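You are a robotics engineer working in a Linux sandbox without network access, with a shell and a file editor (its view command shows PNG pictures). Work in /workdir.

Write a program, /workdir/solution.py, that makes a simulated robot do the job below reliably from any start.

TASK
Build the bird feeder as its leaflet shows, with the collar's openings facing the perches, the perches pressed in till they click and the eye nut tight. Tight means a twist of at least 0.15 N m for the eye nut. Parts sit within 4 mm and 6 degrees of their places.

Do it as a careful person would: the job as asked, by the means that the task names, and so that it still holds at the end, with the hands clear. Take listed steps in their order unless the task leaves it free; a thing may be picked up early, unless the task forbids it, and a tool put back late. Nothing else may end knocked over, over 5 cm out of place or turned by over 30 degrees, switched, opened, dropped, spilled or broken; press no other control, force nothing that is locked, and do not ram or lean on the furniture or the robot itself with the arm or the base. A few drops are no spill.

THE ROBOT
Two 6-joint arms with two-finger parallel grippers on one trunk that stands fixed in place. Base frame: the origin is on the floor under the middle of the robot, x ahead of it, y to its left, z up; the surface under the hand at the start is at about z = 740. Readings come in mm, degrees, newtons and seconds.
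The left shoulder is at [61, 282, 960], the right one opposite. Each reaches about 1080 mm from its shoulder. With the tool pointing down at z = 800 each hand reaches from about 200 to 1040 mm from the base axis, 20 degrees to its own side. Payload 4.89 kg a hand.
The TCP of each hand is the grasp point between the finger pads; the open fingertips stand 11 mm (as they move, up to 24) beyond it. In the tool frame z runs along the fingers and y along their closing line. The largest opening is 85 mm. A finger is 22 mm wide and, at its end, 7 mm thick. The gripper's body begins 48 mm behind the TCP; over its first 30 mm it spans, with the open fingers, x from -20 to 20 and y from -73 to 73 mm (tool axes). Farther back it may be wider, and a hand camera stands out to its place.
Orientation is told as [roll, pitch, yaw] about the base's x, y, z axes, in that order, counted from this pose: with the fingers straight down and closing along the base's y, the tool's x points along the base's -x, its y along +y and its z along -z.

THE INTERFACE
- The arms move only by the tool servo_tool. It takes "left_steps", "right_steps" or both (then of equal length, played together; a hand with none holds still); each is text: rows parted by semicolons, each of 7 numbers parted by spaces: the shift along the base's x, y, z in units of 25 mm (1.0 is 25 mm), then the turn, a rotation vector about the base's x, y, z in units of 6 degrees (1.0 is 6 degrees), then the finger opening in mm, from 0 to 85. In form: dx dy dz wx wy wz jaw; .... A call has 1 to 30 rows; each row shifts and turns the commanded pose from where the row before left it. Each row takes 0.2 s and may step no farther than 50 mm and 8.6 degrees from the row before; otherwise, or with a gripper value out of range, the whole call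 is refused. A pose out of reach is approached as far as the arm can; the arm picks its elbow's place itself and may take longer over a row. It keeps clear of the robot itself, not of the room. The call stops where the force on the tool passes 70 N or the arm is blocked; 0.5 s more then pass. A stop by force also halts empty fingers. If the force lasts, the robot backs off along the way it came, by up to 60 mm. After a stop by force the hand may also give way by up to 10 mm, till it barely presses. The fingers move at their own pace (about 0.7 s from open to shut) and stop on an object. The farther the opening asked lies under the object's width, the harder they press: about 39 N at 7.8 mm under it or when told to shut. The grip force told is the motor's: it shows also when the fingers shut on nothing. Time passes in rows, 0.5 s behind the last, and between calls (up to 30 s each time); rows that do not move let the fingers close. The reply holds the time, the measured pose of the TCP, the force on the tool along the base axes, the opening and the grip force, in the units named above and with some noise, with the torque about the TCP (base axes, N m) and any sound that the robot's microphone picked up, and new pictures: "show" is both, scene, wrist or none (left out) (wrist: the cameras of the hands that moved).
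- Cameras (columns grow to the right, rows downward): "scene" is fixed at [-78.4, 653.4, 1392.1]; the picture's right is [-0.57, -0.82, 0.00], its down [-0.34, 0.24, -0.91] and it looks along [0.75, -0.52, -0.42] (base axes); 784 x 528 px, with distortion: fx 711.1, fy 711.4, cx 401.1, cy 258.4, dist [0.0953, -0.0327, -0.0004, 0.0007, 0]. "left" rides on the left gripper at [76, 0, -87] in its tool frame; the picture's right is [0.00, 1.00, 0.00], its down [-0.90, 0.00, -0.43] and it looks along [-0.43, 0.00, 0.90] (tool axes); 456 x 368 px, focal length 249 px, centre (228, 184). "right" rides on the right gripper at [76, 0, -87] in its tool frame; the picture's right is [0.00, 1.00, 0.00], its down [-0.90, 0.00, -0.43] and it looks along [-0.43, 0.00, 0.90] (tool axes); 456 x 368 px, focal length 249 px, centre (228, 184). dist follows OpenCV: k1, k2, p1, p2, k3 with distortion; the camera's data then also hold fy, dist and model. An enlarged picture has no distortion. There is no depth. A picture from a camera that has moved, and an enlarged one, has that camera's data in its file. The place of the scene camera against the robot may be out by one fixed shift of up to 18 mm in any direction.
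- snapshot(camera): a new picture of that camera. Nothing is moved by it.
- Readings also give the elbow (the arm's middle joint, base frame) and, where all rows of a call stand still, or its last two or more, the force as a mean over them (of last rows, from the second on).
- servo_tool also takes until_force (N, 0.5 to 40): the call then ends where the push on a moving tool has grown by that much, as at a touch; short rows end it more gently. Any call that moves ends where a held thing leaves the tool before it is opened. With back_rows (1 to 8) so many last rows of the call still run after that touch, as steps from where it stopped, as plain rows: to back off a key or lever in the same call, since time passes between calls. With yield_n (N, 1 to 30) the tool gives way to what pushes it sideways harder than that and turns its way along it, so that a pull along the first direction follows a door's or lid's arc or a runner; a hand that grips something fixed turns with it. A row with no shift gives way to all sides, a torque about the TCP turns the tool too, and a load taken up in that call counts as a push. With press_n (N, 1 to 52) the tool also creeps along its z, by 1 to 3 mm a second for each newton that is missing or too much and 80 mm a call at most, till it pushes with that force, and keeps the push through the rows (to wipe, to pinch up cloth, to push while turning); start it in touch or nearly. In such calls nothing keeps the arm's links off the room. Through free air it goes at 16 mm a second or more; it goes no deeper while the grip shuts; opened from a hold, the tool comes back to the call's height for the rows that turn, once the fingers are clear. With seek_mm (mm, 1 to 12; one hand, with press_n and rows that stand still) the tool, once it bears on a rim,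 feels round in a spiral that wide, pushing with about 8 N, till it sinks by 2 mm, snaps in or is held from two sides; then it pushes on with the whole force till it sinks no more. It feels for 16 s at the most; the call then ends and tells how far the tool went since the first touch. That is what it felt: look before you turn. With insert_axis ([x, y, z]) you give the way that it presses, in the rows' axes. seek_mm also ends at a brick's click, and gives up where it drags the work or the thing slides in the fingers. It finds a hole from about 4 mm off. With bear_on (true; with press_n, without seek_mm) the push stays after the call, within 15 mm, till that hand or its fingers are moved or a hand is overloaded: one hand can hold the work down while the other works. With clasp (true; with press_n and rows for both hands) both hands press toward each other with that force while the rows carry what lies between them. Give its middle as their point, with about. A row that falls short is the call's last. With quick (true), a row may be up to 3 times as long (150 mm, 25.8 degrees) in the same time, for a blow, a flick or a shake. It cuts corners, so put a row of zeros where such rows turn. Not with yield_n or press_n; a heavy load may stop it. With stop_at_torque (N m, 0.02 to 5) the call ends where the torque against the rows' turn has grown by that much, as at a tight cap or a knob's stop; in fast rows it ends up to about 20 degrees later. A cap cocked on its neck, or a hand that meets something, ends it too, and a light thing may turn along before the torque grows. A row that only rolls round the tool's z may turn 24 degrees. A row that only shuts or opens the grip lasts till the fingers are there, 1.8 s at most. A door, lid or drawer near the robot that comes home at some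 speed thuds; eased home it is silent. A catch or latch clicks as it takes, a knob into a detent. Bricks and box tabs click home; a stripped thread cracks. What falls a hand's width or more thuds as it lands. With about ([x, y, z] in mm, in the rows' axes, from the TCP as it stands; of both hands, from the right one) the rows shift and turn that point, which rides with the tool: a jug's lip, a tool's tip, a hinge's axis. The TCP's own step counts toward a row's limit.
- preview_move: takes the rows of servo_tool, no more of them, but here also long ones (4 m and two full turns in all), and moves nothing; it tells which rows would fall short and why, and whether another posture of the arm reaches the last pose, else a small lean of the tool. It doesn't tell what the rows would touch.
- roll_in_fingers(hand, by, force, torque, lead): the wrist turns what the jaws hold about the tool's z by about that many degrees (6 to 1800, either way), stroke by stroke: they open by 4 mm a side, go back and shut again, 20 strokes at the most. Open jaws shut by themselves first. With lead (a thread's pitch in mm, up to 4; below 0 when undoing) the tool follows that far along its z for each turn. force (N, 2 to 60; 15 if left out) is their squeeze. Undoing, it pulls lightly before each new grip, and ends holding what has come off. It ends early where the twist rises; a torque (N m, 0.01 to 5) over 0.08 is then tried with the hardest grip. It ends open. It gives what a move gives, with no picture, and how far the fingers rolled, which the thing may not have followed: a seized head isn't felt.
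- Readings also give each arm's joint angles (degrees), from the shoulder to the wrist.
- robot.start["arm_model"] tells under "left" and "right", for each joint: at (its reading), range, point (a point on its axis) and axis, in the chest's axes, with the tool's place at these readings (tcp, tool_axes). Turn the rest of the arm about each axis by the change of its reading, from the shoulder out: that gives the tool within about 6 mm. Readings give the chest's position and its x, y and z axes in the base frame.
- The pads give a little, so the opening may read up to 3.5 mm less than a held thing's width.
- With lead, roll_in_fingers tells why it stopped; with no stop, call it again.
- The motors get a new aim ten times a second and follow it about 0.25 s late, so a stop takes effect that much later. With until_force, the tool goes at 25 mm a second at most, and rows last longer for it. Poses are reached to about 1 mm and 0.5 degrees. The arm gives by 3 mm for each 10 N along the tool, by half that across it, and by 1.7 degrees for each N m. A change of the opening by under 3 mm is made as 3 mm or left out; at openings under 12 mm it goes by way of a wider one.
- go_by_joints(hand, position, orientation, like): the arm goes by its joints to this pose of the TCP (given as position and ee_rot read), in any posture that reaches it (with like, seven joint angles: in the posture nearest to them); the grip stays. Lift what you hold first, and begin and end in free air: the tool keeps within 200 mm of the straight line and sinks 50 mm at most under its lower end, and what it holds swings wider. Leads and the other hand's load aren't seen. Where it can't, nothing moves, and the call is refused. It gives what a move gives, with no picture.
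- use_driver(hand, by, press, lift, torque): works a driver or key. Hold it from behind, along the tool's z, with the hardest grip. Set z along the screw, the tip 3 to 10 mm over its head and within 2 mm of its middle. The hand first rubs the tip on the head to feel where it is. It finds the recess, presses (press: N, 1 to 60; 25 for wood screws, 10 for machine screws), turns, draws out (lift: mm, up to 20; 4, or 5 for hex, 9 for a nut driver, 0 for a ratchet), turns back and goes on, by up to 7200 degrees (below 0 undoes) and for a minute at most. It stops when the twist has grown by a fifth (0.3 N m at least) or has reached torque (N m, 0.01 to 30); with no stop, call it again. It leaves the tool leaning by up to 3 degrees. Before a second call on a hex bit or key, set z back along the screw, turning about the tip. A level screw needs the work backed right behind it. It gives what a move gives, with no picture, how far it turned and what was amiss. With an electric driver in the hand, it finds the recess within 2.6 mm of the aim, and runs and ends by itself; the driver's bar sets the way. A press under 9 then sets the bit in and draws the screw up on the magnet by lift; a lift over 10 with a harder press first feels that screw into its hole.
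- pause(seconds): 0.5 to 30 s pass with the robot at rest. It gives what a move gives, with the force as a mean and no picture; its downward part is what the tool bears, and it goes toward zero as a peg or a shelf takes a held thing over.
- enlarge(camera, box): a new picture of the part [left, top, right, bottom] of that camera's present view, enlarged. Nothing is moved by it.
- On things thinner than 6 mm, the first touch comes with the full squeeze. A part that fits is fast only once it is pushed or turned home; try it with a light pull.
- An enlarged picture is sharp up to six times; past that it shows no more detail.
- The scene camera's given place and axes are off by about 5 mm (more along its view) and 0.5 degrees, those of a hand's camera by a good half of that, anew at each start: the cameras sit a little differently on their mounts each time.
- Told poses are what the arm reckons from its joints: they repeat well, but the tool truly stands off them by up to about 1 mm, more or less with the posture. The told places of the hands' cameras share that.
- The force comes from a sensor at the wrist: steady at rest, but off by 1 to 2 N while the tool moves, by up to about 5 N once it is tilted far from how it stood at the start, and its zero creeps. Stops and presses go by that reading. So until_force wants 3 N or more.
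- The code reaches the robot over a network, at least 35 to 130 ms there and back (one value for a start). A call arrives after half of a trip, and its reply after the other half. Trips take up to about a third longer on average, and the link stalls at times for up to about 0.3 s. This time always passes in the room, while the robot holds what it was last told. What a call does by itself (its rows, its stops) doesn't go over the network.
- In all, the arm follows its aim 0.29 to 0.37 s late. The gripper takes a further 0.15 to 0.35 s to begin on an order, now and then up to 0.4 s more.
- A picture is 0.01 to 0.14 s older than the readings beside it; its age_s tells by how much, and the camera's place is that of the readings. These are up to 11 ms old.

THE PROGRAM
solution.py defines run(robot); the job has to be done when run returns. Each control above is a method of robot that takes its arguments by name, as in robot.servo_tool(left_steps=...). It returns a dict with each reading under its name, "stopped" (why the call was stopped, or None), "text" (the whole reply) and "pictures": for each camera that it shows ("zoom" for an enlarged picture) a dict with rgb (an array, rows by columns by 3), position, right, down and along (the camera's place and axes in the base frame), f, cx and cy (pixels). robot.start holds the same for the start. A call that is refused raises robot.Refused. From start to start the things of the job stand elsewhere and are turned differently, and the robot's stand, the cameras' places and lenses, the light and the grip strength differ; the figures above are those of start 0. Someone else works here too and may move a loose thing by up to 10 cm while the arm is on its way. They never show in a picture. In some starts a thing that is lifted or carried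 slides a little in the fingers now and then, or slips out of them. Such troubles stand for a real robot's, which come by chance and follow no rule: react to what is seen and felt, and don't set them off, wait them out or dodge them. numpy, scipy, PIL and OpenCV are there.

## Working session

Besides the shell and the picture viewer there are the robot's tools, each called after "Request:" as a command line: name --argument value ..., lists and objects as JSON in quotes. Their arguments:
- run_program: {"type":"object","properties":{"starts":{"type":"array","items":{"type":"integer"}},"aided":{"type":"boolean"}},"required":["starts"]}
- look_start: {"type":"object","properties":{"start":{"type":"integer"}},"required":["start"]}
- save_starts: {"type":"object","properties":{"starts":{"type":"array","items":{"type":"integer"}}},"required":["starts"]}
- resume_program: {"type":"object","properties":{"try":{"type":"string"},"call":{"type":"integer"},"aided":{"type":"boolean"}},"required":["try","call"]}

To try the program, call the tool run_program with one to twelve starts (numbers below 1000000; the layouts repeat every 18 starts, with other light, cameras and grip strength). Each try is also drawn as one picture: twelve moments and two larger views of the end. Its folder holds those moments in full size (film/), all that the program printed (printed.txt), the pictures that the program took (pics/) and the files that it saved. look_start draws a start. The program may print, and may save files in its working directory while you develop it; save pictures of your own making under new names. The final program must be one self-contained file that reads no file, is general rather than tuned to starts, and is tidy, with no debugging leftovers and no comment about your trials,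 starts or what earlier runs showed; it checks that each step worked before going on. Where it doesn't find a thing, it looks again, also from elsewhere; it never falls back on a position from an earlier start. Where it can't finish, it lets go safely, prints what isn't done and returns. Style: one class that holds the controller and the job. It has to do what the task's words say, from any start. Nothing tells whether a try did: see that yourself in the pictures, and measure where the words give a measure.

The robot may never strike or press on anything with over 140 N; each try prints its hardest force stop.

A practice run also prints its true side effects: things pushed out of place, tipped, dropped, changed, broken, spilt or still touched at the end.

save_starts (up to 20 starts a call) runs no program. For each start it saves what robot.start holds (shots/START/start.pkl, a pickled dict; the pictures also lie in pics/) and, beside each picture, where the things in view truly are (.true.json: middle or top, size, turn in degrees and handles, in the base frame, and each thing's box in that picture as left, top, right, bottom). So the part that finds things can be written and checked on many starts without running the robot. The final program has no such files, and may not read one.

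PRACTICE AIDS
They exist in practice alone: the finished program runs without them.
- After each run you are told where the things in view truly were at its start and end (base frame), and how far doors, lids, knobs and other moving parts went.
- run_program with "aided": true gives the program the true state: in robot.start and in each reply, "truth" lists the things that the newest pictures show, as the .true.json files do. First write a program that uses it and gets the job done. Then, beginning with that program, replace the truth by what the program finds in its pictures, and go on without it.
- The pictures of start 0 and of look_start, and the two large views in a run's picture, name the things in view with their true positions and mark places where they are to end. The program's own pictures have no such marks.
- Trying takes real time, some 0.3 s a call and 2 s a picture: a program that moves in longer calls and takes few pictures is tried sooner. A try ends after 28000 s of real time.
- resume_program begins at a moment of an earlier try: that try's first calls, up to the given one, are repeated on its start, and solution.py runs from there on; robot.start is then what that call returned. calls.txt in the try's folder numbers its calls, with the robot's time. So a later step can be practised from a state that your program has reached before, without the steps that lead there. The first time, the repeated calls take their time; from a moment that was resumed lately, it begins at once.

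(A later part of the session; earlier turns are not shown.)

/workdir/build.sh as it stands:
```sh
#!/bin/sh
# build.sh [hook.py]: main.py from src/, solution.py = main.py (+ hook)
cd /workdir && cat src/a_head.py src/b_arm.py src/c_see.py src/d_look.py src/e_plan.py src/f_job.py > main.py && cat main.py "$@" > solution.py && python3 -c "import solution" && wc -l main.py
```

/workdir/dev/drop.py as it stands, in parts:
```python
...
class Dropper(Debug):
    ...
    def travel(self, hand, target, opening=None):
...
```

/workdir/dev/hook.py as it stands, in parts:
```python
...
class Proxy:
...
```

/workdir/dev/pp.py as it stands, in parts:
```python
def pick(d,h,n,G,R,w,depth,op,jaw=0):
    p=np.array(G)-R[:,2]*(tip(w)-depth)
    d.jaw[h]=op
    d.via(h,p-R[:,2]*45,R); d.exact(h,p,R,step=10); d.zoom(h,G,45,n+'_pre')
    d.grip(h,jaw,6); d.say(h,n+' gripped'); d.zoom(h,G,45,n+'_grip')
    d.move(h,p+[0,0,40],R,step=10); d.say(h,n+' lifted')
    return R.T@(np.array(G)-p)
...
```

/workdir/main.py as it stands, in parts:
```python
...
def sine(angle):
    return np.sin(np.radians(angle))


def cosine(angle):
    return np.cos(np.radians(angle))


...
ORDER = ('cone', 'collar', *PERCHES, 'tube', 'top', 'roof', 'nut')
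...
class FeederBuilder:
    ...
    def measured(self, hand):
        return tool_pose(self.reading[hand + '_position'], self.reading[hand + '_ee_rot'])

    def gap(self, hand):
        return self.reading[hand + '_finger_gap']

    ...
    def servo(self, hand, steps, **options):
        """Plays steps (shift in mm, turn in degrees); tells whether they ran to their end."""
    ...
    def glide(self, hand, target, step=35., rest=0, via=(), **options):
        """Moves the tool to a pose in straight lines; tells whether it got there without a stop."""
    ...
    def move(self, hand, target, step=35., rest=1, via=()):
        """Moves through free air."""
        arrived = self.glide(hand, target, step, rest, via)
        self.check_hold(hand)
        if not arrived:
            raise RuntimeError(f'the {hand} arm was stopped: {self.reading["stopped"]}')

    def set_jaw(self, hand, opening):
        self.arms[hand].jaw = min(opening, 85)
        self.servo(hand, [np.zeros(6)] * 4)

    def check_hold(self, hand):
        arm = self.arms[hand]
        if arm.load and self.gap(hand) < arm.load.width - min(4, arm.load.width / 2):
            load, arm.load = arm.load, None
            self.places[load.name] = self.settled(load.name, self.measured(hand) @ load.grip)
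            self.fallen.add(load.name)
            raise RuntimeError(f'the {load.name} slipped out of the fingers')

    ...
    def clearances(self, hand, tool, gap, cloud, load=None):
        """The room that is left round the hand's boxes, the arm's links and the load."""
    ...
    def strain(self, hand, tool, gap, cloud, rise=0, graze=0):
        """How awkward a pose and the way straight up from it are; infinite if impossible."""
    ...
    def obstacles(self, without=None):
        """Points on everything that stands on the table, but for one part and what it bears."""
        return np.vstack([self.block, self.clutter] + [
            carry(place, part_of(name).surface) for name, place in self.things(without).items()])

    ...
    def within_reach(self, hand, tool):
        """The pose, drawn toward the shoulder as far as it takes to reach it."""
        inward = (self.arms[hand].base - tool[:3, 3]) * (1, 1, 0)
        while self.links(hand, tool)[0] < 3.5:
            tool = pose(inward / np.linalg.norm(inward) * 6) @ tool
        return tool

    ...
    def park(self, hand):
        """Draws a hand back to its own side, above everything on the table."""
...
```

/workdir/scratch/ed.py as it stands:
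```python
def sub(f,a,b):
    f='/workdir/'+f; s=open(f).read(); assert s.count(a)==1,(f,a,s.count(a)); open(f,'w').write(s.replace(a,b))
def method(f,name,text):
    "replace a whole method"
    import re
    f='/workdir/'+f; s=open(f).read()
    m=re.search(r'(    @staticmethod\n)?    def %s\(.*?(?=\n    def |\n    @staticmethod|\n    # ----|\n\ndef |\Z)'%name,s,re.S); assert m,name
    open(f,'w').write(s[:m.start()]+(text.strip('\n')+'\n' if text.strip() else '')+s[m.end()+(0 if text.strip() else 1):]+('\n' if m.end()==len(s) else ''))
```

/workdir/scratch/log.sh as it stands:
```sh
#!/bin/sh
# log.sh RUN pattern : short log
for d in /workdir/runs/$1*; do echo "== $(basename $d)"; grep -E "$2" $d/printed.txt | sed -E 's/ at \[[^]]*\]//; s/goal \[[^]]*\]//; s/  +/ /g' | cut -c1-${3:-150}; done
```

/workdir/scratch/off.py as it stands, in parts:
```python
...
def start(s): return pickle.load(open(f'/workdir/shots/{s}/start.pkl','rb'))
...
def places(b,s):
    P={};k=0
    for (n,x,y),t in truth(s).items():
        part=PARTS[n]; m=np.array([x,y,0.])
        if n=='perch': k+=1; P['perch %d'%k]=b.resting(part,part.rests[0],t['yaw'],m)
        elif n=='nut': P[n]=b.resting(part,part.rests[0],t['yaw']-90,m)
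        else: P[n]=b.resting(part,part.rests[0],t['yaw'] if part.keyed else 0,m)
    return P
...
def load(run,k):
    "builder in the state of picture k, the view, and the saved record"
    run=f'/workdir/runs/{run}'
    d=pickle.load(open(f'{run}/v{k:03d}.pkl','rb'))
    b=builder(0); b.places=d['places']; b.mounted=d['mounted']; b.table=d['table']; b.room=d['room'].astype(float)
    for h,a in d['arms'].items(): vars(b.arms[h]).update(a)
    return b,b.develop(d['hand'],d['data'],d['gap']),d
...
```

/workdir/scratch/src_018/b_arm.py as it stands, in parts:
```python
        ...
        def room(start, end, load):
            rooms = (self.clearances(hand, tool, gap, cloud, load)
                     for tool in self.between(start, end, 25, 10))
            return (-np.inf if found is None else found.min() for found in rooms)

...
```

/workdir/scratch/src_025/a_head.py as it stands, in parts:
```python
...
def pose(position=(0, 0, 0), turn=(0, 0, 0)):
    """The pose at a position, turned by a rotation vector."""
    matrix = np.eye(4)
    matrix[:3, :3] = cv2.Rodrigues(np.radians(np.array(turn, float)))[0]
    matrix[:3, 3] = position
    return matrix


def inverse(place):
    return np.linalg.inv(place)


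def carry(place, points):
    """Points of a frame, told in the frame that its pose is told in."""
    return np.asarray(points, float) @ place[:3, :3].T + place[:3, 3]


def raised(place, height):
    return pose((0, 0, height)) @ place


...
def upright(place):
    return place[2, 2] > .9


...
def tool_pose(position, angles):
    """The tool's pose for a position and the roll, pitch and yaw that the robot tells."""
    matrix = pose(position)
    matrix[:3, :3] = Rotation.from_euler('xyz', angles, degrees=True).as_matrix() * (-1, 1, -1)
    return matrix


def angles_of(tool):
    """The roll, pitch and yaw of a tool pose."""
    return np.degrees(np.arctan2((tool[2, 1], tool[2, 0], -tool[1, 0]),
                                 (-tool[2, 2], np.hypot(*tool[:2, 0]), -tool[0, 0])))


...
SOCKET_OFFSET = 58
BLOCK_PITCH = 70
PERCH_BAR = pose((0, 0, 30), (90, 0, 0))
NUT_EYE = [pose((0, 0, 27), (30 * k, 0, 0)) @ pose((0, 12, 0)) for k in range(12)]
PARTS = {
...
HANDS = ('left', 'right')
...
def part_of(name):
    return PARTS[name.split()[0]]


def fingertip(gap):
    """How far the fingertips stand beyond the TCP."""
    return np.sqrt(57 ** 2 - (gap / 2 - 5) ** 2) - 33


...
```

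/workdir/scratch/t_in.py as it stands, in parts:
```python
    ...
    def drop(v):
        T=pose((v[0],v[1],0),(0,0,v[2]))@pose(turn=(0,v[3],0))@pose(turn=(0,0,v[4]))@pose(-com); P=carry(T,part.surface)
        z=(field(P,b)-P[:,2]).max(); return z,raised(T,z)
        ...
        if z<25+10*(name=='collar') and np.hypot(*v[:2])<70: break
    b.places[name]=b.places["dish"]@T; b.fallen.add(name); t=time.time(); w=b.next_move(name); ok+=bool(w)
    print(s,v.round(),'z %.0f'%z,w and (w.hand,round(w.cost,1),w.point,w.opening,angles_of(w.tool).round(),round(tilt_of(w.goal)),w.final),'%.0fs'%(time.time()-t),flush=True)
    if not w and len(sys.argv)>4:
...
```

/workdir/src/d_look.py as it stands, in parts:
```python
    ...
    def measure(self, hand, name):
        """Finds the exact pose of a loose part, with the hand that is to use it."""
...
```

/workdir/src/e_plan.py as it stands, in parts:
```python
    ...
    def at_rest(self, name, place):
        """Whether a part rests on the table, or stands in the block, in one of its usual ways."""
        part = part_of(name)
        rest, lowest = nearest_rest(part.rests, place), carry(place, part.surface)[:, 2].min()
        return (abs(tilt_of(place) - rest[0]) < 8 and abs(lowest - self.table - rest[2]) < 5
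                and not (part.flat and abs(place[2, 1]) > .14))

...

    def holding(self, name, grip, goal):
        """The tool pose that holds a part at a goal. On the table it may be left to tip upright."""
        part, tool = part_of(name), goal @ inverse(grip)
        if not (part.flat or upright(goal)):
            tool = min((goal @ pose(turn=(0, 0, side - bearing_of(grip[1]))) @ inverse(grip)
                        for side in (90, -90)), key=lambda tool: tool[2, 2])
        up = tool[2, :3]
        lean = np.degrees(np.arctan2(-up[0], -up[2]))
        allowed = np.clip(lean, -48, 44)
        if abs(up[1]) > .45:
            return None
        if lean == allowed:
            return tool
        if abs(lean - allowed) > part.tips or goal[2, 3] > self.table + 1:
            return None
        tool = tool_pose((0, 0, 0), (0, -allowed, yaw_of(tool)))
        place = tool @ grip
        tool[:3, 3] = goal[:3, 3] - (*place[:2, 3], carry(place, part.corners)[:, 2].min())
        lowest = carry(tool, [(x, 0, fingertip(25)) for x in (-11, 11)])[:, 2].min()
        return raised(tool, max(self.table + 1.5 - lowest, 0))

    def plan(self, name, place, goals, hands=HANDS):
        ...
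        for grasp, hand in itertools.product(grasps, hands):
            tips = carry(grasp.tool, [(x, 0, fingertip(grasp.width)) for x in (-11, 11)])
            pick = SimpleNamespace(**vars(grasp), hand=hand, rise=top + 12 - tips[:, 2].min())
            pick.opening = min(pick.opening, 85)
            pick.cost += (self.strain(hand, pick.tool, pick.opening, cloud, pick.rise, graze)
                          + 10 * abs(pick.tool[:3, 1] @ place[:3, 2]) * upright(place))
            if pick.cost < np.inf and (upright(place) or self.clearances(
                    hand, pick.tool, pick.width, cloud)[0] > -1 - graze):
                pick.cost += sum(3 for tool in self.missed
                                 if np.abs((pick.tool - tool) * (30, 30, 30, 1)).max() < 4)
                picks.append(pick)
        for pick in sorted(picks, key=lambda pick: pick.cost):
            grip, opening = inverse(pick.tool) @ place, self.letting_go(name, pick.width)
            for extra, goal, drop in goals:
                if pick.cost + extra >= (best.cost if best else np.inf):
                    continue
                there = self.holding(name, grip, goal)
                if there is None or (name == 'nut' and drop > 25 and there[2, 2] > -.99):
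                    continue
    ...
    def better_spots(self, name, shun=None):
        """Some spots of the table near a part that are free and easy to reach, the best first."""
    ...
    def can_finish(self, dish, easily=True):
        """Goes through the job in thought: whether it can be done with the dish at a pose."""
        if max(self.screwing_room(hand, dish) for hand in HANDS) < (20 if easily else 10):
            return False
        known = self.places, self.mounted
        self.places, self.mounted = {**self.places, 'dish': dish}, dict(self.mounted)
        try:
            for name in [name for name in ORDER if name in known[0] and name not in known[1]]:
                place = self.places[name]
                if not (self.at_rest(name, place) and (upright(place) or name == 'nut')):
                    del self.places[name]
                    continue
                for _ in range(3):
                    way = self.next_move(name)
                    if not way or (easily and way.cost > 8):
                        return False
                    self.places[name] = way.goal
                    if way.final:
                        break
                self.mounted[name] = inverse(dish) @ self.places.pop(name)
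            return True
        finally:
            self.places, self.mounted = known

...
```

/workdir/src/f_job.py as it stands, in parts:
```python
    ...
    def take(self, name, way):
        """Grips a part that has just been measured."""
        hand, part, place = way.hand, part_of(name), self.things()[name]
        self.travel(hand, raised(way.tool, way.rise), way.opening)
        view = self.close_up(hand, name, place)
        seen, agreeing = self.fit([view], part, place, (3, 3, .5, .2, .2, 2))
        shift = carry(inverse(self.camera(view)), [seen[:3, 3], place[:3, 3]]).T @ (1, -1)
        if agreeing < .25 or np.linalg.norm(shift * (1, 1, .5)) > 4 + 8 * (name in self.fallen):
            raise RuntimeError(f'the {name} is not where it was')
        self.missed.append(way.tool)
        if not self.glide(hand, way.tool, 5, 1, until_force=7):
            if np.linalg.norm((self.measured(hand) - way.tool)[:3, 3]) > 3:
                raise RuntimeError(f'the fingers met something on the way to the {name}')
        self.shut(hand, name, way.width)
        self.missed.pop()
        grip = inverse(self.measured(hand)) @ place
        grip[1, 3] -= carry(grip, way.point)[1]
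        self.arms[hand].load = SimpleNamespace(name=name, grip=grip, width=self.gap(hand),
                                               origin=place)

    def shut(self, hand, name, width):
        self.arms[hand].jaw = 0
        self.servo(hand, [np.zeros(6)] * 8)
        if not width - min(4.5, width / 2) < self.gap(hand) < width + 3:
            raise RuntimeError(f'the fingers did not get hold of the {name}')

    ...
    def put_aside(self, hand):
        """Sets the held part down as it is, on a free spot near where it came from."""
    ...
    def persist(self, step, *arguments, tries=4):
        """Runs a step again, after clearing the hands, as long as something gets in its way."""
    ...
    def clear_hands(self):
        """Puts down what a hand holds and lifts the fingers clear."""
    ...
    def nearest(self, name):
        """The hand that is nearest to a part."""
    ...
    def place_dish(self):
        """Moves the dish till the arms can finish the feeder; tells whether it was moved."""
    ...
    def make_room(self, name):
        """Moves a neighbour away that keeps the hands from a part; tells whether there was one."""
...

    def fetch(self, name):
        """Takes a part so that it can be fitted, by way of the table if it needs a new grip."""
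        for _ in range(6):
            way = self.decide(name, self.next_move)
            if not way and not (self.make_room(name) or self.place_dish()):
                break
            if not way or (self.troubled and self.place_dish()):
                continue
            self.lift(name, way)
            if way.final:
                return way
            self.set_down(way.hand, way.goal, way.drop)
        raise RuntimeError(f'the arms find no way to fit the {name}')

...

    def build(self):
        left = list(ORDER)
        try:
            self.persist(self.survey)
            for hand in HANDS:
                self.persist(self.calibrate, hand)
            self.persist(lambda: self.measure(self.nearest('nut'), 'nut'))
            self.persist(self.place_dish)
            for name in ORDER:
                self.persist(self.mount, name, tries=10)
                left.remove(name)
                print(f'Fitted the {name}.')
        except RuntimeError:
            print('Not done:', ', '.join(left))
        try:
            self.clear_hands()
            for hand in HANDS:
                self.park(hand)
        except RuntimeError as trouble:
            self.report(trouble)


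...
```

```bash
cd /workdir/scratch; python3 - <<'E'
from ed import *
sub('src/e_plan.py','''    def holding(self, name, grip, goal):''','''    def rough_grasp(self, name):
        """The easiest way to pinch a part anyhow, coming in along the fingers, or None."""
        part, place, cloud = part_of(name), self.places[name], self.obstacles(name)
        corners, options = carry(place, part.corners), []
        for hand, yaw, lean in itertools.product(HANDS, range(-120, 121, 10), (20, 36, 44)):
            tool = tool_pose(carry(place, part.middle), (0, -lean, yaw))
            opening = 2 * np.abs(carry(inverse(tool), corners)[:, 1]).max() + 10
            tool = tool @ pose((0, 0, 5 - fingertip(20)))
            lowest = carry(tool, (11, 0, fingertip(20)))[2]
            tool = raised(tool, max(corners[:, 2].min() + 3 - lowest, 0))
            if opening <= 85 and self.clearances(hand, tool, 20, cloud)[0] > -2.5:
                cost = max(self.strain(hand, tool @ pose((0, 0, -back)), opening, cloud, graze=1.6)
                           for back in range(0, ROUGH_APPROACH + 1, 15))
                options.append(SimpleNamespace(cost=cost + self.doubt(tool), hand=hand, tool=tool,
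                                               opening=opening))
        return min((way for way in options if way.cost < np.inf),
                   key=lambda way: way.cost, default=None)

    def doubt(self, tool):
        """The extra cost of a grip that has failed before."""
        return sum(3 for other in self.missed if np.abs((tool - other) * (30, 30, 30, 1)).max() < 4)

    def holding(self, name, grip, goal):''')
sub('src/e_plan.py','''                pick.cost += sum(3 for tool in self.missed
                                 if np.abs((pick.tool - tool) * (30, 30, 30, 1)).max() < 4)
''','''                pick.cost += self.doubt(pick.tool)
''')
sub('src/a_head.py',"BLOCK_PITCH = 70\n","BLOCK_PITCH = 70\nROUGH_APPROACH = 105\n")
sub('src/e_plan.py','''                place = self.places[name]
                if not (self.at_rest(name, place) and (upright(place) or name == 'nut')):
                    del self.places[name]
''','''                place = self.places[name]
                standing = self.at_rest(name, place) and upright(place)
                if not (standing or (name == 'nut' and name not in self.fallen)):
                    del self.places[name]
''')
sub('src/f_job.py','''        self.missed.append(way.tool)
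        if not self.glide(hand, way.tool, 5, 1, until_force=7):
            if np.linalg.norm((self.measured(hand) - way.tool)[:3, 3]) > 3:
                raise RuntimeError(f'the fingers met something on the way to the {name}')
        self.shut(hand, name, way.width)
''','''        self.reach_for(name, way)
        self.shut(hand, name, way.width)
''')
sub('src/f_job.py','''    def shut(self, hand, name, width):
        self.arms[hand].jaw = 0
        self.servo(hand, [np.zeros(6)] * 8)
        if not width - min(4.5, width / 2) < self.gap(hand) < width + 3:
''','''    def reach_for(self, name, way):
        """Brings the open fingers gently round a part; the grip counts as missed till it holds."""
        self.missed.append(way.tool)
        if not self.glide(way.hand, way.tool, 5, 1, until_force=7):
            if np.linalg.norm((self.measured(way.hand) - way.tool)[:3, 3]) > 3:
                raise RuntimeError(f'the fingers met something on the way to the {name}')

    def shut(self, hand, name, width=None):
        """Shuts the fingers on a part, and checks its width if that is known."""
        self.arms[hand].jaw = 0
        self.servo(hand, [np.zeros(6)] * 8)
        least, most = (width - min(4.5, width / 2), width + 3) if width else (3, 85)
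        if not least < self.gap(hand) < most:
''')
sub('src/f_job.py','''    def fetch(self, name):''','''    def pull_out(self, name):
        """Takes a part anyhow from where no proper grip reaches it; tells whether it could."""
        place, spots, way = self.places[name], self.better_spots(name), self.rough_grasp(name)
        if not (way and spots):
            return False
        hand, back = way.hand, way.tool @ pose((0, 0, -ROUGH_APPROACH))
        self.fallen.add(name)
        self.travel(hand, back, way.opening)
        try:
            self.reach_for(name, way)
            self.shut(hand, name)
            self.arms[hand].load = SimpleNamespace(
                name=name, grip=inverse(self.measured(hand)) @ place, width=self.gap(hand),
                origin=pose(spots[0] - place[:3, 3]) @ place)
        finally:
            self.move(hand, back, 10)
        self.put_aside(hand)
        return True

    def fetch(self, name):''')
sub('src/f_job.py',"not (self.make_room(name) or self.place_dish()):","not (self.make_room(name) or self.place_dish() or self.pull_out(name)):")
sub('src/f_job.py','''    def build(self):''','''    def prepare(self):
        """Sees how the nut lies, as that bears on where the dish should be, and moves the dish."""
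        if self.troubled:
            self.measure(self.nearest('dish'), 'dish')
        self.measure(self.nearest('nut'), 'nut')
        self.place_dish()

    def build(self):''')
sub('src/f_job.py','''            self.persist(lambda: self.measure(self.nearest('nut'), 'nut'))
            self.persist(self.place_dish)
''','''            self.persist(self.prepare, tries=6)
''')
sub('dev/drop.py','''        self.persist(lambda: self.measure(self.nearest('nut'), 'nut'))
        self.persist(self.place_dish)
''','''        self.persist(self.prepare)
''')
E
cd ..; awk 'length>100{print FILENAME":"FNR": "length}' src/*; ./build.sh; cd scratch; python3 - <<'E'
from off import *
def at(run,k):
    b,_,d=load(run,k); b.block=d['block']; b.clutter=d['clutter']
    for a in b.arms.values(): a.load=None
    return b
b=at('025_start206',127); t=time.time(); w=b.rough_grasp('nut'); print(w and (w.hand,w.cost,w.opening,angles_of(w.tool),w.tool[:3,3]),time.time()-t, carry(w.tool,[(11,0,fingertip(20)),(-11,0,fingertip(20))]))
E
sed -i 's/w=b.next_move(name); ok+=bool(w)/w=b.next_move(name); r=None if w else b.rough_grasp(name); ok+=bool(w or r); r and print("   rough",r.hand,round(r.cost,1),round(r.opening),angles_of(r.tool).round())/' t_in.py; python3 t_in.py 1 10 nut
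```

```text
1841 main.py
8 [ 37. -24. 326.   4.  91.] z 17 None 7s
   rough right 1.3 58 [  0. -44.  20.]
9 [  6. -47. 358. 108.  13.] z 18 None 8s
   rough right 2.2 56 [  0. -44. 110.]
11 [-44. -47. 191.  91. -13.] z 18 None 6s
17 [-18.  45. 179.  90.  13.] z 18 None 7s
   rough left 1.9 39 [  0. -44. -30.]
13 [-40. -41. 134.  -0. -35.] z 16 None 4s
12 [-21.  36. 247.   0.  53.] z 16 None 3s
3 [ 16. -56. 242.  90.  -9.] z 18 None 5s
   rough left 1.5 58 [  0. -44. -60.]
11 [  3.  45. 169. 108.  13.] z 18 None 6s
11 [ 34. -27. 320.  85.  64.] z 19 None 6s
15 [ -43.   42.  309.   88. -116.] z 19 None 6s
ok 4Traceback (most recent call last):
  File "<stdin>", line 6, in <module>
AttributeError: 'NoneType' object has no attribute 'tool'
```

```bash
cd /workdir/scratch; python3 - <<'E'
from ed import *
method('src/e_plan.py','rough_grasp','''
    def rough_grasp(self, name):
        """The easiest way to pinch a part anyhow, coming in along the fingers, or None."""
        part, place, cloud = part_of(name), self.places[name], self.obstacles(name)
        corners, options = carry(place, part.corners), []
        for hand, yaw, lean, (depth, height) in itertools.product(
                HANDS, range(-120, 121, 10), (20, 36, 44, 48), ((5, 3), (0, 3), (2, 7))):
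            tool = tool_pose(carry(place, part.middle), (0, -lean, yaw))
            span = carry(inverse(tool), corners)[:, 1]
            tool = tool @ pose((0, (span.min() + span.max()) / 2, depth - fingertip(20)))
            lowest = carry(tool, (11, 0, fingertip(20)))[2]
            tool = raised(tool, max(corners[:, 2].min() + height - lowest, 0))
            opening, cost = np.ptp(span) + 9, 0
            if opening > 85 or self.clearances(hand, tool, np.ptp(span), cloud)[0] < -2.5:
                continue
            for back in range(0, ROUGH_APPROACH + 1, 15):
                if cost < np.inf:
                    there = tool @ pose((0, 0, -back))
                    cost = max(cost, self.strain(hand, there, opening, cloud, graze=1.6))
            if cost < np.inf:
                options.append(SimpleNamespace(cost=cost + self.doubt(tool) + height - depth / 3,
                                               hand=hand, tool=tool, opening=opening))
        return min(options, key=lambda way: way.cost, default=None)
''')
E
cd ..; ./build.sh; cd scratch; python3 - <<'E' &
from off import *
def at(run,k):
    b,_,d=load(run,k); b.block=d['block']; b.clutter=d['clutter']
    for a in b.arms.values(): a.load=None
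    return b
b=at('025_start206',127); t=time.time(); w=b.rough_grasp('nut'); print(w and (w.hand,w.cost,w.opening,angles_of(w.tool),w.tool[:3,3],carry(w.tool,[(11,0,fingertip(20)),(-11,0,fingertip(20))])),time.time()-t)
E
sed -i 's/print(s,v.round(),/print(s,v.round(),"world",(carry(b.places[name],part.middle)-b.places["dish"][:3,3]).round(),/' t_in.py; python3 t_in.py 1 12 nut; wait
```

```text
1846 main.py
('right', np.float64(6.629515458474796), np.float64(47.468631586128595), array([  0., -48.,  20.]), array([1057.97,  -63.42,  765.23]), array([[1067.66,  -59.89,  741.14],
       [1081.49,  -54.86,  757.49]])) 0.6632297039031982
8 [ 37. -24. 326.   4.  91.] world [-15. -42.  27.] z 17 None 9s
   rough right 2.6 53 [  0. -44.  20.]
9 [  6. -47. 358. 108.  13.] world [-47. -17.  15.] z 18 None 8s
   rough right 3.5 53 [ -0. -44. 100.]
11 [-44. -47. 191.  91. -13.] world [-33. -65.  18.] z 18 None 7s
17 [-18.  45. 179.  90.  13.] world [50. 19. 18.] z 18 None 6s
   rough left 2.9 38 [  0. -48. -30.]
13 [-40. -41. 134.  -0. -35.] world [-5. 57. 27.] z 16 None 5s
12 [-21.  36. 247.   0.  53.] world [36. 21. 27.] z 16 None 4s
3 [ 16. -56. 242.  90.  -9.] world [50. 43. 18.] z 18 None 7s
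   rough left 2.8 53 [  0. -44. -60.]
11 [  3.  45. 169. 108.  13.] world [-23.  42.  15.] z 18 None 7s
11 [ 34. -27. 320.  85.  64.] world [ 52. -16.  20.] z 19 None 6s
   rough right 10.1 48 [ -0. -48. 100.]
15 [ -43.   42.  309.   88. -116.] world [ 43. -24.  19.] z 19 None 6s
   rough left 9.5 51 [  0. -48. -40.]
1 [-35. -37. 330.  91. -39.] world [-34.  36.  18.] z 18 None 6s
9 [43. 50. 49. 91. -6.] world [ 59. -49.  18.] z 18 None 6s
ok 6
```

```bash
cd /workdir; cat > dev/nut.py <<'E'

class NutDropper(Dropper):
    mode = None
    def pull_out(self, name):
        way = self.rough_grasp(name)
        print('PULL', name, way and (way.hand, round(way.cost, 1), round(way.opening), angles_of(way.tool)), 'pic', self.count)
        return super().pull_out(name)
    def trial(self, name):
        if self.troubled: self.measure(self.nearest('dish'), 'dish')
        way = self.fetch(name); hand = way.hand; arm = self.arms[hand]
        mode, self.mode = self.mode, None
        if not mode: return self.put_aside(hand)
        if mode == 'far':
            for _ in range(300):
                yaw = self.dice.uniform(-35, 35); tool = tool_pose(arm.base * (1, 1, 0) + (1100 * cosine(yaw), 1100 * sine(yaw), 790), (0, -44, yaw))
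                tool = pose((-4, 0, 0)) @ self.within_reach(hand, tool)
                if self.strain(hand, tool, 30, self.obstacles(), 30) < 30 and self.room[tuple(np.round((tool[:2, 3] - self.cells[0, 0]) / 10).astype(int))] > 30: break
            else: return self.put_aside(hand)
        else:
            a = self.dice.uniform(0, 360); r = self.dice.uniform(5, 75)
            tool = pose((r * cosine(a), r * sine(a), 0)) @ raised(way.goal @ inverse(arm.load.grip), way.drop)
            tool = self.within_reach(hand, tool)
        self.travel(hand, tool)
        self.set_jaw(hand, 30); self.set_jaw(hand, 30); self.set_jaw(hand, 0); self.set_jaw(hand, 0)
        print('DROPPED nut', mode, tool[:3, 3], 'dish', self.places['dish'][:2, 3]); self.after = 'nut'
        self.check_hold(hand)
        raise RuntimeError('dropped')
    def build(self):
        self.dice = np.random.default_rng(int(self.robot.start['pictures']['left']['rgb'].sum()) % 100000)
        self.persist(self.survey)
        for hand in HANDS: self.persist(self.calibrate, hand)
        self.persist(self.prepare)
        for name in ORDER[:-1]: self.persist(self.mount, name, tries=10)
        for mode in ('roof', 'far', 'roof', 'roof', 'roof'):
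            self.mode, self.landed, t, k = mode, None, self.reading['time_s'], self.count
            try: self.persist(self.trial, 'nut', tries=6); ok = 'OK'
            except RuntimeError: ok = 'FAILED'
            print('RESULT nut', ok, mode, self.landed, 'pics %d-%d' % (k, self.count), '%ds' % (self.reading['time_s'] - t))
            if ok != 'OK': break
        self.clear_hands()
        for hand in HANDS: self.park(hand)
def run(robot):
    try: NutDropper(Proxy(robot)).build()
    except (KeyboardInterrupt, RuntimeError) as e: print('ENDED', repr(e))
    print(' ' * 2600 + '.')
E
mkdir -p scratch/src_026; cp src/* scratch/src_026/; ./build.sh dev/hook.py dev/drop.py dev/nut.py
```

```text
1846 main.py
```

Request:
run_program --starts '[112,113,114,115,116,117,118,119,120,121]' --aided true

```text
start 112: the program ran to its end; ended at 1030 s after 500 calls; force stops 0; side effects: none; picture: runs/026_start112/film.png
truly, at the start (base frame, mm): feeder dish middle [882.0, -114.0, 829.0], turned 22.0 degrees; seed cone middle [778.0, 136.0, 754.0], turned -111.0 degrees; port collar middle [697.0, 26.0, 760.0], turned -103.0 degrees; seed tube middle [949.0, -299.0, 790.0], turned 164.0 degrees; tube top middle [692.0, 161.0, 747.0], turned 22.0 degrees; rain roof middle [780.0, -494.0, 758.0], turned 12.0 degrees; perch middle [795.0, 48.0, 764.0], turned 5.0 degrees; perch middle [865.0, 54.0, 764.0], turned 5.0 degrees; eye nut middle [768.0, -283.0, 749.0], turned -37.0 degrees
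truly, at the end (base frame, mm): feeder dish middle [861.0, -120.0, 829.0], turned 22.0 degrees; seed cone middle [860.0, -120.0, 760.0], turned -111.0 degrees; port collar middle [860.0, -121.0, 766.0], turned -158.0 degrees; seed tube middle [861.0, -121.0, 824.0], turned 164.0 degrees; rain roof middle [860.0, -120.0, 889.0], turned 13.0 degrees; perch middle [807.0, -142.0, 768.0], turned 22.0 degrees; perch middle [914.0, -98.0, 768.0], turned 22.0 degrees; eye nut middle [1127.0, -645.0, 761.0], turned 177.0 degrees
                                                                                                                                                                                                                                                                                                                                                                                                                                                                                                                                                                                                                                                                                                                                                                                                                                                                                                                                                                                                                                                                                                                                                                                                                                                                                                                                                                                                                                                                                                                                                                                                                                                                                                                                                                                                                                                                                                                                             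                                                                                                                                                                                                                                                                                                                                                                                                                                                                                                                                                                                                                                                     .

start 113: the program ran to its end; ended at 1223 s after 551 calls; force stops 0; side effects: none; picture: runs/026_start113/film.png
truly, at the start (base frame, mm): feeder dish middle [855.0, -90.0, 829.0], turned -90.0 degrees; seed cone middle [697.0, 37.0, 754.0], turned -18.0 degrees; port collar middle [884.0, 96.0, 760.0], turned 22.0 degrees; seed tube middle [989.0, -202.0, 790.0], turned -135.0 degrees; tube top middle [979.0, 88.0, 747.0], turned -77.0 degrees; rain roof middle [887.0, -343.0, 758.0], turned 43.0 degrees; perch middle [857.0, 195.0, 764.0], turned 8.0 degrees; perch middle [926.0, 204.0, 764.0], turned 8.0 degrees; eye nut middle [769.0, -251.0, 749.0], turned 15.0 degrees
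truly, at the end (base frame, mm): feeder dish middle [854.0, -84.0, 829.0], turned -91.0 degrees; seed cone middle [854.0, -85.0, 760.0], turned -22.0 degrees; port collar middle [854.0, -84.0, 766.0], turned 90.0 degrees; seed tube middle [854.0, -85.0, 824.0], turned -136.0 degrees; tube top middle [855.0, -85.0, 873.0], turned 125.0 degrees; rain roof middle [855.0, -84.0, 889.0], turned 36.0 degrees; perch middle [854.0, -26.0, 768.0], turned 89.0 degrees; perch middle [853.0, -142.0, 768.0], turned 90.0 degrees; eye nut middle [1146.0, -325.0, 761.0], turned 16.0 degrees
                                                                                                                                                                                                                                                                                                                                                                                                                                                                                                                                                                                                                                                                                                                                                                                                                                                                                                                                                                                                                                                                                                                                                                                                                                                                                                                                                                                                                                                                                                                                                                                                                                                                                                                                                                                                                                                                                       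                                                                                                                                                                                                                                                                                                                                                                                                                                                                                                                                                                                                                                                                                                           .

start 114: the program ran to its end; ended at 972 s after 465 calls; force stops 0; side effects: none; picture: runs/026_start114/film.png
truly, at the start (base frame, mm): feeder dish middle [890.0, -116.0, 829.0], turned -102.0 degrees; seed cone middle [753.0, -166.0, 754.0], turned 139.0 degrees; port collar middle [721.0, -48.0, 760.0], turned -110.0 degrees; seed tube middle [874.0, -269.0, 790.0], turned -96.0 degrees; tube top middle [650.0, 52.0, 747.0], turned -56.0 degrees; rain roof middle [740.0, -367.0, 758.0], turned -101.0 degrees; perch middle [727.0, 151.0, 764.0], turned 16.0 degrees; perch middle [794.0, 171.0, 764.0], turned 16.0 degrees; eye nut middle [737.0, 66.0, 749.0], turned 108.0 degrees; perch block middle [760.0, 161.0, 748.0], turned -74.0 degrees; fountain top middle [775.0, -635.0, 750.0], turned 0.0 degrees
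truly, at the end (base frame, mm): feeder dish middle [870.0, -140.0, 829.0], turned -102.0 degrees; seed cone middle [871.0, -141.0, 760.0], turned 141.0 degrees; port collar middle [871.0, -140.0, 766.0], turned -103.0 degrees; seed tube middle [871.0, -141.0, 824.0], turned -95.0 degrees; rain roof middle [871.0, -141.0, 889.0], turned -100.0 degrees; perch middle [882.0, -83.0, 768.0], turned 78.0 degrees; perch middle [858.0, -197.0, 768.0], turned 78.0 degrees; eye nut middle [1148.0, -490.0, 761.0], turned -5.0 degrees
                                                                                                                                                                                                                                                                                                                                                                                                                                                                                                                                                                                                                                                                                                                                                                                                                                                                                                                                                                                                                                                                                                                                                                                                                                                                                                                                                                                                                                                                                                                                                                                                                                                                                                                                                                                                                                                                                                                                           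                                                                                                                                                                                                                                                                                                                                                                                                                                                                                                                                                                                                                                                       .

start 115: the program ran to its end; ended at 850 s after 495 calls; force stops 0; side effects: sf nut on the floor; picture: runs/026_start115/film.png
truly, at the start (base frame, mm): feeder dish middle [916.0, -180.0, 829.0], turned 163.0 degrees; seed cone middle [692.0, -47.0, 754.0], turned 120.0 degrees; port collar middle [1006.0, 104.0, 760.0], turned 155.0 degrees; seed tube middle [754.0, -145.0, 790.0], turned 5.0 degrees; tube top middle [698.0, 101.0, 747.0], turned -105.0 degrees; rain roof middle [785.0, -375.0, 758.0], turned 60.0 degrees; perch middle [793.0, 22.0, 764.0], turned 33.0 degrees; perch middle [852.0, 59.0, 764.0], turned 33.0 degrees; eye nut middle [928.0, -349.0, 749.0], turned -14.0 degrees; perch block middle [822.0, 41.0, 748.0], turned -57.0 degrees
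truly, at the end (base frame, mm): feeder dish middle [881.0, -169.0, 829.0], turned 164.0 degrees; seed cone middle [880.0, -169.0, 760.0], turned 140.0 degrees; port collar middle [881.0, -168.0, 766.0], turned 165.0 degrees; seed tube middle [881.0, -168.0, 824.0], turned -87.0 degrees; rain roof middle [881.0, -169.0, 889.0], turned 64.0 degrees; perch middle [937.0, -185.0, 768.0], turned -16.0 degrees; perch middle [826.0, -153.0, 768.0], turned -15.0 degrees
                                                                                                                                                                                                                                                                                                                                                                                                                                                                                                                                                                                                                                                                                                                                                                                                                                                                                                                                                                                                                                                                                                                                                                                                                                                                                                                                                                                                                                                                                                                                                                                                                                                                                                                                                                                                                                                                                                                                                                                                         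                                                                                                                                                                                                                                                                                                                                                                                                                                                                                                                                                                                         .

start 116: the program ran to its end; ended at 1804 s after 895 calls; force stops 0; side effects: sf nut was dropped, not set down; picture: runs/026_start116/film.png
truly, at the start (base frame, mm): feeder dish middle [832.0, -51.0, 829.0], turned -77.0 degrees; seed cone middle [908.0, 111.0, 754.0], turned 141.0 degrees; port collar middle [876.0, -207.0, 760.0], turned -17.0 degrees; seed tube middle [968.0, -255.0, 790.0], turned 66.0 degrees; tube top middle [678.0, -117.0, 747.0], turned -46.0 degrees; rain roof middle [774.0, -330.0, 758.0], turned -100.0 degrees; perch middle [769.0, 203.0, 764.0], turned 34.0 degrees; perch middle [827.0, 242.0, 764.0], turned 34.0 degrees; eye nut middle [994.0, -71.0, 749.0], turned -68.0 degrees; perch block middle [798.0, 222.0, 748.0], turned -56.0 degrees
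truly, at the end (base frame, mm): feeder dish middle [811.0, -20.0, 829.0], turned -77.0 degrees; seed cone middle [812.0, -21.0, 760.0], turned 151.0 degrees; port collar middle [811.0, -21.0, 766.0], turned -78.0 degrees; seed tube middle [812.0, -21.0, 824.0], turned 66.0 degrees; rain roof middle [812.0, -20.0, 889.0], turned -101.0 degrees; perch middle [824.0, -77.0, 768.0], turned 104.0 degrees; perch middle [797.0, 36.0, 768.0], turned 104.0 degrees; eye nut middle [759.0, -179.0, 761.0], turned 101.0 degrees
                                                                                                                                                                                                                                                                                                                                                                                                                                                                                                                                                                                                                                                                                                                                                                                                                                                                                                                                                                                                                                                                                                                                                                                                                                                                                                                                                                                                                                                                                                                                                                                                                                                                                                                                                                                                                                                                                                                                                   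                                                                                                                                                                                                                                                                                                                                                                                                                                                                                                                                                                                                                                               .

start 117: the program ran to its end; ended at 962 s after 470 calls; force stops 0; side effects: none; picture: runs/026_start117/film.png
truly, at the start (base frame, mm): feeder dish middle [907.0, -77.0, 829.0], turned -89.0 degrees; seed cone middle [787.0, 319.0, 754.0], turned -29.0 degrees; port collar middle [891.0, 78.0, 760.0], turned -42.0 degrees; seed tube middle [928.0, -249.0, 790.0], turned 24.0 degrees; tube top middle [729.0, -52.0, 747.0], turned -69.0 degrees; rain roof middle [749.0, -275.0, 758.0], turned -9.0 degrees; perch middle [712.0, 168.0, 764.0], turned 3.0 degrees; perch middle [782.0, 172.0, 764.0], turned 3.0 degrees; eye nut middle [801.0, 79.0, 749.0], turned -15.0 degrees; perch block middle [747.0, 170.0, 748.0], turned -87.0 degrees
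truly, at the end (base frame, mm): feeder dish middle [861.0, -120.0, 829.0], turned -89.0 degrees; seed cone middle [861.0, -120.0, 760.0], turned -25.0 degrees; port collar middle [862.0, -120.0, 766.0], turned -89.0 degrees; seed tube middle [862.0, -121.0, 824.0], turned 24.0 degrees; tube top middle [862.0, -120.0, 873.0], turned -64.0 degrees; rain roof middle [861.0, -119.0, 889.0], turned -7.0 degrees; perch middle [862.0, -178.0, 768.0], turned -88.0 degrees; perch middle [860.0, -62.0, 768.0], turned -90.0 degrees; eye nut middle [1150.0, -395.0, 761.0], turned 0.0 degrees
                                                                                                                                                                                                                                                                                                                                                                                                                                                                                                                                                                                                                                                                                                                                                                                                                                                                                                                                                                                                                                                                                                                                                                                                                                                                                                                                                                                                                                                                                                                                                                                                                                                                                                                                                                                                                                                                                 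                                                                                                                                                                                                                                                                                                                                                                                                                                                                                                                                                                                                                                                                                                                 .

start 118: the program ran to its end; ended at 2675 s after 1165 calls; force stops 0; side effects: none; picture: runs/026_start118/film.png
truly, at the start (base frame, mm): feeder dish middle [825.0, -85.0, 829.0], turned 2.0 degrees; seed cone middle [818.0, 37.0, 754.0], turned 92.0 degrees; port collar middle [730.0, -223.0, 760.0], turned -97.0 degrees; seed tube middle [968.0, -251.0, 790.0], turned -159.0 degrees; tube top middle [942.0, 56.0, 747.0], turned -176.0 degrees; rain roof middle [780.0, -372.0, 758.0], turned 90.0 degrees; perch middle [745.0, 172.0, 764.0], turned 15.0 degrees; perch middle [813.0, 190.0, 764.0], turned 15.0 degrees; eye nut middle [659.0, 0.0, 749.0], turned -36.0 degrees; perch block middle [779.0, 181.0, 748.0], turned -75.0 degrees
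truly, at the end (base frame, mm): feeder dish middle [825.0, -84.0, 829.0], turned 2.0 degrees; port collar middle [826.0, -84.0, 766.0], turned -177.0 degrees; seed tube middle [826.0, -83.0, 824.0], turned -159.0 degrees; tube top middle [651.0, 90.0, 747.0], turned -3.0 degrees; rain roof middle [781.0, -374.0, 758.0], turned 89.0 degrees; perch middle [883.0, -82.0, 768.0], turned 2.0 degrees; perch middle [767.0, -86.0, 768.0], turned 2.0 degrees; eye nut middle [659.0, 0.0, 749.0], turned -36.0 degrees; perch block middle [779.0, 181.0, 748.0], turned -75.0 degrees
                                                                                                                                                                                                                                                                                                                                                                                                                                                                                                                                                                                                                                                                                                                                                                                                                                                                                                                                                                                                                                                                                                                                                                                                                                                                                                                                                                                                                                                                                                                                                                                                                                                                                                                                                                                                                                                                                            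                                                                                                                                                                                                                                                                                                                                                                                                                                                                                                                                                                                                                                                                                                      .

start 119: the program ran to its end; ended at 1212 s after 586 calls; force stops 0; side effects: none; picture: runs/026_start119/film.png
truly, at the start (base frame, mm): feeder dish middle [880.0, -108.0, 829.0], turned -4.0 degrees; seed cone middle [771.0, 254.0, 754.0], turned -105.0 degrees; port collar middle [733.0, -80.0, 760.0], turned -33.0 degrees; seed tube middle [1040.0, -272.0, 790.0], turned -109.0 degrees; tube top middle [698.0, 157.0, 747.0], turned 171.0 degrees; rain roof middle [805.0, -385.0, 758.0], turned -122.0 degrees; perch middle [848.0, 73.0, 764.0], turned 15.0 degrees; perch middle [915.0, 91.0, 764.0], turned 15.0 degrees; eye nut middle [720.0, 31.0, 749.0], turned -93.0 degrees
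truly, at the end (base frame, mm): feeder dish middle [841.0, -171.0, 829.0], turned 20.0 degrees; seed cone middle [840.0, -171.0, 760.0], turned -127.0 degrees; port collar middle [841.0, -171.0, 766.0], turned 20.0 degrees; seed tube middle [840.0, -171.0, 824.0], turned -109.0 degrees; rain roof middle [841.0, -172.0, 889.0], turned -113.0 degrees; perch middle [786.0, -190.0, 768.0], turned 19.0 degrees; perch middle [895.0, -152.0, 768.0], turned 20.0 degrees; eye nut middle [1154.0, -395.0, 761.0], turned -170.0 degrees
                                                                                                                                                                                                                                                                                                                                                                                                                                                                                                                                                                                                                                                                                                                                                                                                                                                                                                                                                                                                                                                                                                                                                                                                                                                                                                                                                                                                                                                                                                                                                                                                                                                                                                                                                                                                                                                                                                                                          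                                                                                                                                                                                                                                                                                                                                                                                                                                                                                                                                                                                                                                                        .

start 120: the program ran to its end; ended at 592 s after 350 calls; force stops 0; side effects: none; picture: runs/026_start120/film.png
truly, at the start (base frame, mm): feeder dish middle [855.0, -190.0, 829.0], turned -90.0 degrees; seed cone middle [685.0, -371.0, 754.0], turned -125.0 degrees; port collar middle [995.0, 17.0, 760.0], turned 65.0 degrees; seed tube middle [709.0, -195.0, 790.0], turned 164.0 degrees; tube top middle [873.0, -33.0, 747.0], turned -118.0 degrees; rain roof middle [875.0, -407.0, 758.0], turned 73.0 degrees; perch middle [798.0, 94.0, 764.0], turned -30.0 degrees; perch middle [859.0, 59.0, 764.0], turned -30.0 degrees; eye nut middle [723.0, -54.0, 749.0], turned -81.0 degrees
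truly, at the end (base frame, mm): feeder dish middle [855.0, -190.0, 829.0], turned -90.0 degrees; seed cone middle [854.0, -190.0, 760.0], turned -126.0 degrees; port collar middle [856.0, -190.0, 766.0], turned 91.0 degrees; seed tube middle [709.0, -195.0, 790.0], turned 164.0 degrees; tube top middle [873.0, -33.0, 747.0], turned -118.0 degrees; rain roof middle [875.0, -407.0, 758.0], turned 73.0 degrees; perch middle [854.0, -248.0, 769.0], turned -95.0 degrees; perch middle [859.0, 59.0, 764.0], turned -30.0 degrees; eye nut middle [723.0, -54.0, 749.0], turned -81.0 degrees; perch block middle [828.0, 77.0, 748.0], turned -120.0 degrees; leaflet middle [1163.0, -152.0, 873.0], turned -88.0 degrees
                                                                                                                                                                                                                                                                                                                                                                                                                                                                                                                                                                                                                                                                                                                                                                                                                                                                                                                                                                                                                                                                                                                                                                                                                                                                                                                                                                                                                                                                                                                                                                                                                                                                                                                                                   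                                                                                                                                                                                                                                                                                                                                                                                                                                                                                                                                                                                                                                                                                                                                                                                                                                               .

start 121: the program ran to its end; ended at 1119 s after 533 calls; force stops 0; side effects: none; picture: runs/026_start121/film.png
truly, at the start (base frame, mm): feeder dish middle [892.0, -108.0, 829.0], turned -105.0 degrees; seed cone middle [859.0, 234.0, 754.0], turned -155.0 degrees; port collar middle [709.0, -121.0, 760.0], turned -65.0 degrees; seed tube middle [747.0, -211.0, 790.0], turned 91.0 degrees; tube top middle [881.0, 94.0, 747.0], turned 145.0 degrees; rain roof middle [922.0, -397.0, 758.0], turned 117.0 degrees; perch middle [716.0, 153.0, 764.0], turned -22.0 degrees; perch middle [781.0, 127.0, 764.0], turned -22.0 degrees; eye nut middle [676.0, 37.0, 749.0], turned -69.0 degrees; perch block middle [748.0, 140.0, 748.0], turned -112.0 degrees; fountain top middle [775.0, -635.0, 750.0], turned 0.0 degrees
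truly, at the end (base frame, mm): feeder dish middle [862.0, -119.0, 829.0], turned -130.0 degrees; seed cone middle [862.0, -118.0, 760.0], turned -155.0 degrees; port collar middle [862.0, -118.0, 766.0], turned -130.0 degrees; seed tube middle [862.0, -118.0, 824.0], turned 91.0 degrees; rain roof middle [861.0, -118.0, 889.0], turned 112.0 degrees; perch middle [899.0, -74.0, 768.0], turned -130.0 degrees; perch middle [825.0, -163.0, 768.0], turned 51.0 degrees; eye nut middle [1152.0, -438.0, 761.0], turned -174.0 degrees
                                                                                                                                                                                                                                                                                                                                                                                                                                                                                                                                                                                                                                                                                                                                                                                                                                                                                                                                                                                                                                                                                                                                                                                                                                                                                                                                                                                                                                                                                                                                                                                                                                                                                                                                                                                                                                                                                                                                        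                                                                                                                                                                                                                                                                                                                                                                                                                                                                                                                                                                                                                                                          .
```

```bash
cd /workdir/scratch; ./log.sh 026 'RESULT|PULL|ENDED|BUG' 140; for s in 118 120; do echo == $s; grep -E 'Trouble|Fitted' ../runs/026_start$s/printed.txt | uniq -c | cut -c1-120; done
```

```text
== 026_start112
PULL nut ('right', np.float64(2.8), 53, array([ 0., -36., 50.])) pic 100
RESULT nut OK roof [([997.0, -186.0, 749.0], 109, 150)] pics 83-114 235s
PULL nut None pic 127
PULL nut None pic 133
PULL nut None pic 139
PULL nut None pic 145
PULL nut None pic 151
RESULT nut FAILED far [([1127.0, -645.0, 761.0], 0, 586)] pics 114-151 276s
== 026_start113
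PULL top ('left', np.float64(3.8), 67, array([ 0., -44., -20.])) pic 82
PULL nut ('right', np.float64(3.2), 52, array([ 0., -36., 100.])) pic 119
RESULT nut OK roof None pics 103-133 227s
PULL nut None pic 146
PULL nut None pic 152
PULL nut None pic 158
PULL nut None pic 164
PULL nut None pic 170
RESULT nut FAILED far [([1146.0, -325.0, 761.0], 0, 373)] pics 133-170 278s
== 026_start114
RESULT nut OK roof [([796.0, -65.0, 749.0], 109, 107)] pics 81-106 191s
PULL nut None pic 119
PULL nut None pic 125
PULL nut None pic 131
PULL nut None pic 137
PULL nut None pic 143
RESULT nut FAILED far [([1148.0, -490.0, 761.0], 0, 445)] pics 106-143 274s
== 026_start115
RESULT nut FAILED roof [([-107.0, -912.0, 9.0], 109, 1236)] pics 100-159 277s
== 026_start116
PULL nut ('left', np.float64(3.6), 53, array([ 0., -36., -100.])) pic 112
RESULT nut OK roof [([893.0, 45.0, 749.0], 109, 105)] pics 96-138 403s
RESULT nut OK far [([1068.0, -127.0, 752.0], 90, 278)] pics 138-167 246s
RESULT nut OK roof [([964.0, -127.0, 749.0], 109, 185)] pics 167-189 187s
RESULT nut OK roof [([623.0, -59.0, 747.0], 117, 191)] pics 189-219 204s
PULL nut ('right', np.float64(3.5), 46, array([ -0., -36., 110.])) pic 233
RESULT nut OK roof [([859.0, -85.0, 763.0], 46, 79)] pics 219-240 179s
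== 026_start117
RESULT nut OK roof [([866.0, -234.0, 749.0], 109, 113)] pics 81-106 185s
PULL nut None pic 119
PULL nut None pic 125
PULL nut None pic 131
PULL nut None pic 137
PULL nut None pic 143
RESULT nut FAILED far [([1150.0, -395.0, 761.0], 0, 398)] pics 106-143 275s
== 026_start118
ENDED KeyboardInterrupt()
== 026_start119
RESULT nut OK roof [([787.0, -40.0, 753.0], 88, 141)] pics 118-152 248s
PULL nut None pic 165
PULL nut None pic 171
PULL nut None pic 177
PULL nut None pic 183
PULL nut None pic 189
RESULT nut FAILED far [([1154.0, -395.0, 761.0], 0, 385)] pics 152-189 275s
== 026_start120
ENDED RuntimeError('giving up')
== 026_start121
PULL nut ('right', np.float64(2.6), 52, array([ 0., -36., 60.])) pic 110
RESULT nut OK roof [([855.0, -224.0, 748.0], 111, 106)] pics 86-124 276s
PULL nut None pic 137
PULL nut None pic 143
PULL nut None pic 149
PULL nut None pic 155
PULL nut None pic 161
RESULT nut FAILED far [([1152.0, -438.0, 761.0], 0, 432)] pics 124-161 276s
== 118
      2 Trouble: the collar slipped out of the fingers.
      1 Trouble: the collar slid in the fingers.
      1 Trouble: the top slipped out of the fingers.
      4 Trouble: the arms find no way to fit the top.
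      1 Trouble: the top slipped out of the fingers.
== 120
      1 Trouble: the collar is not where it was.
     10 Trouble: the perch 1 cannot be set right.
```

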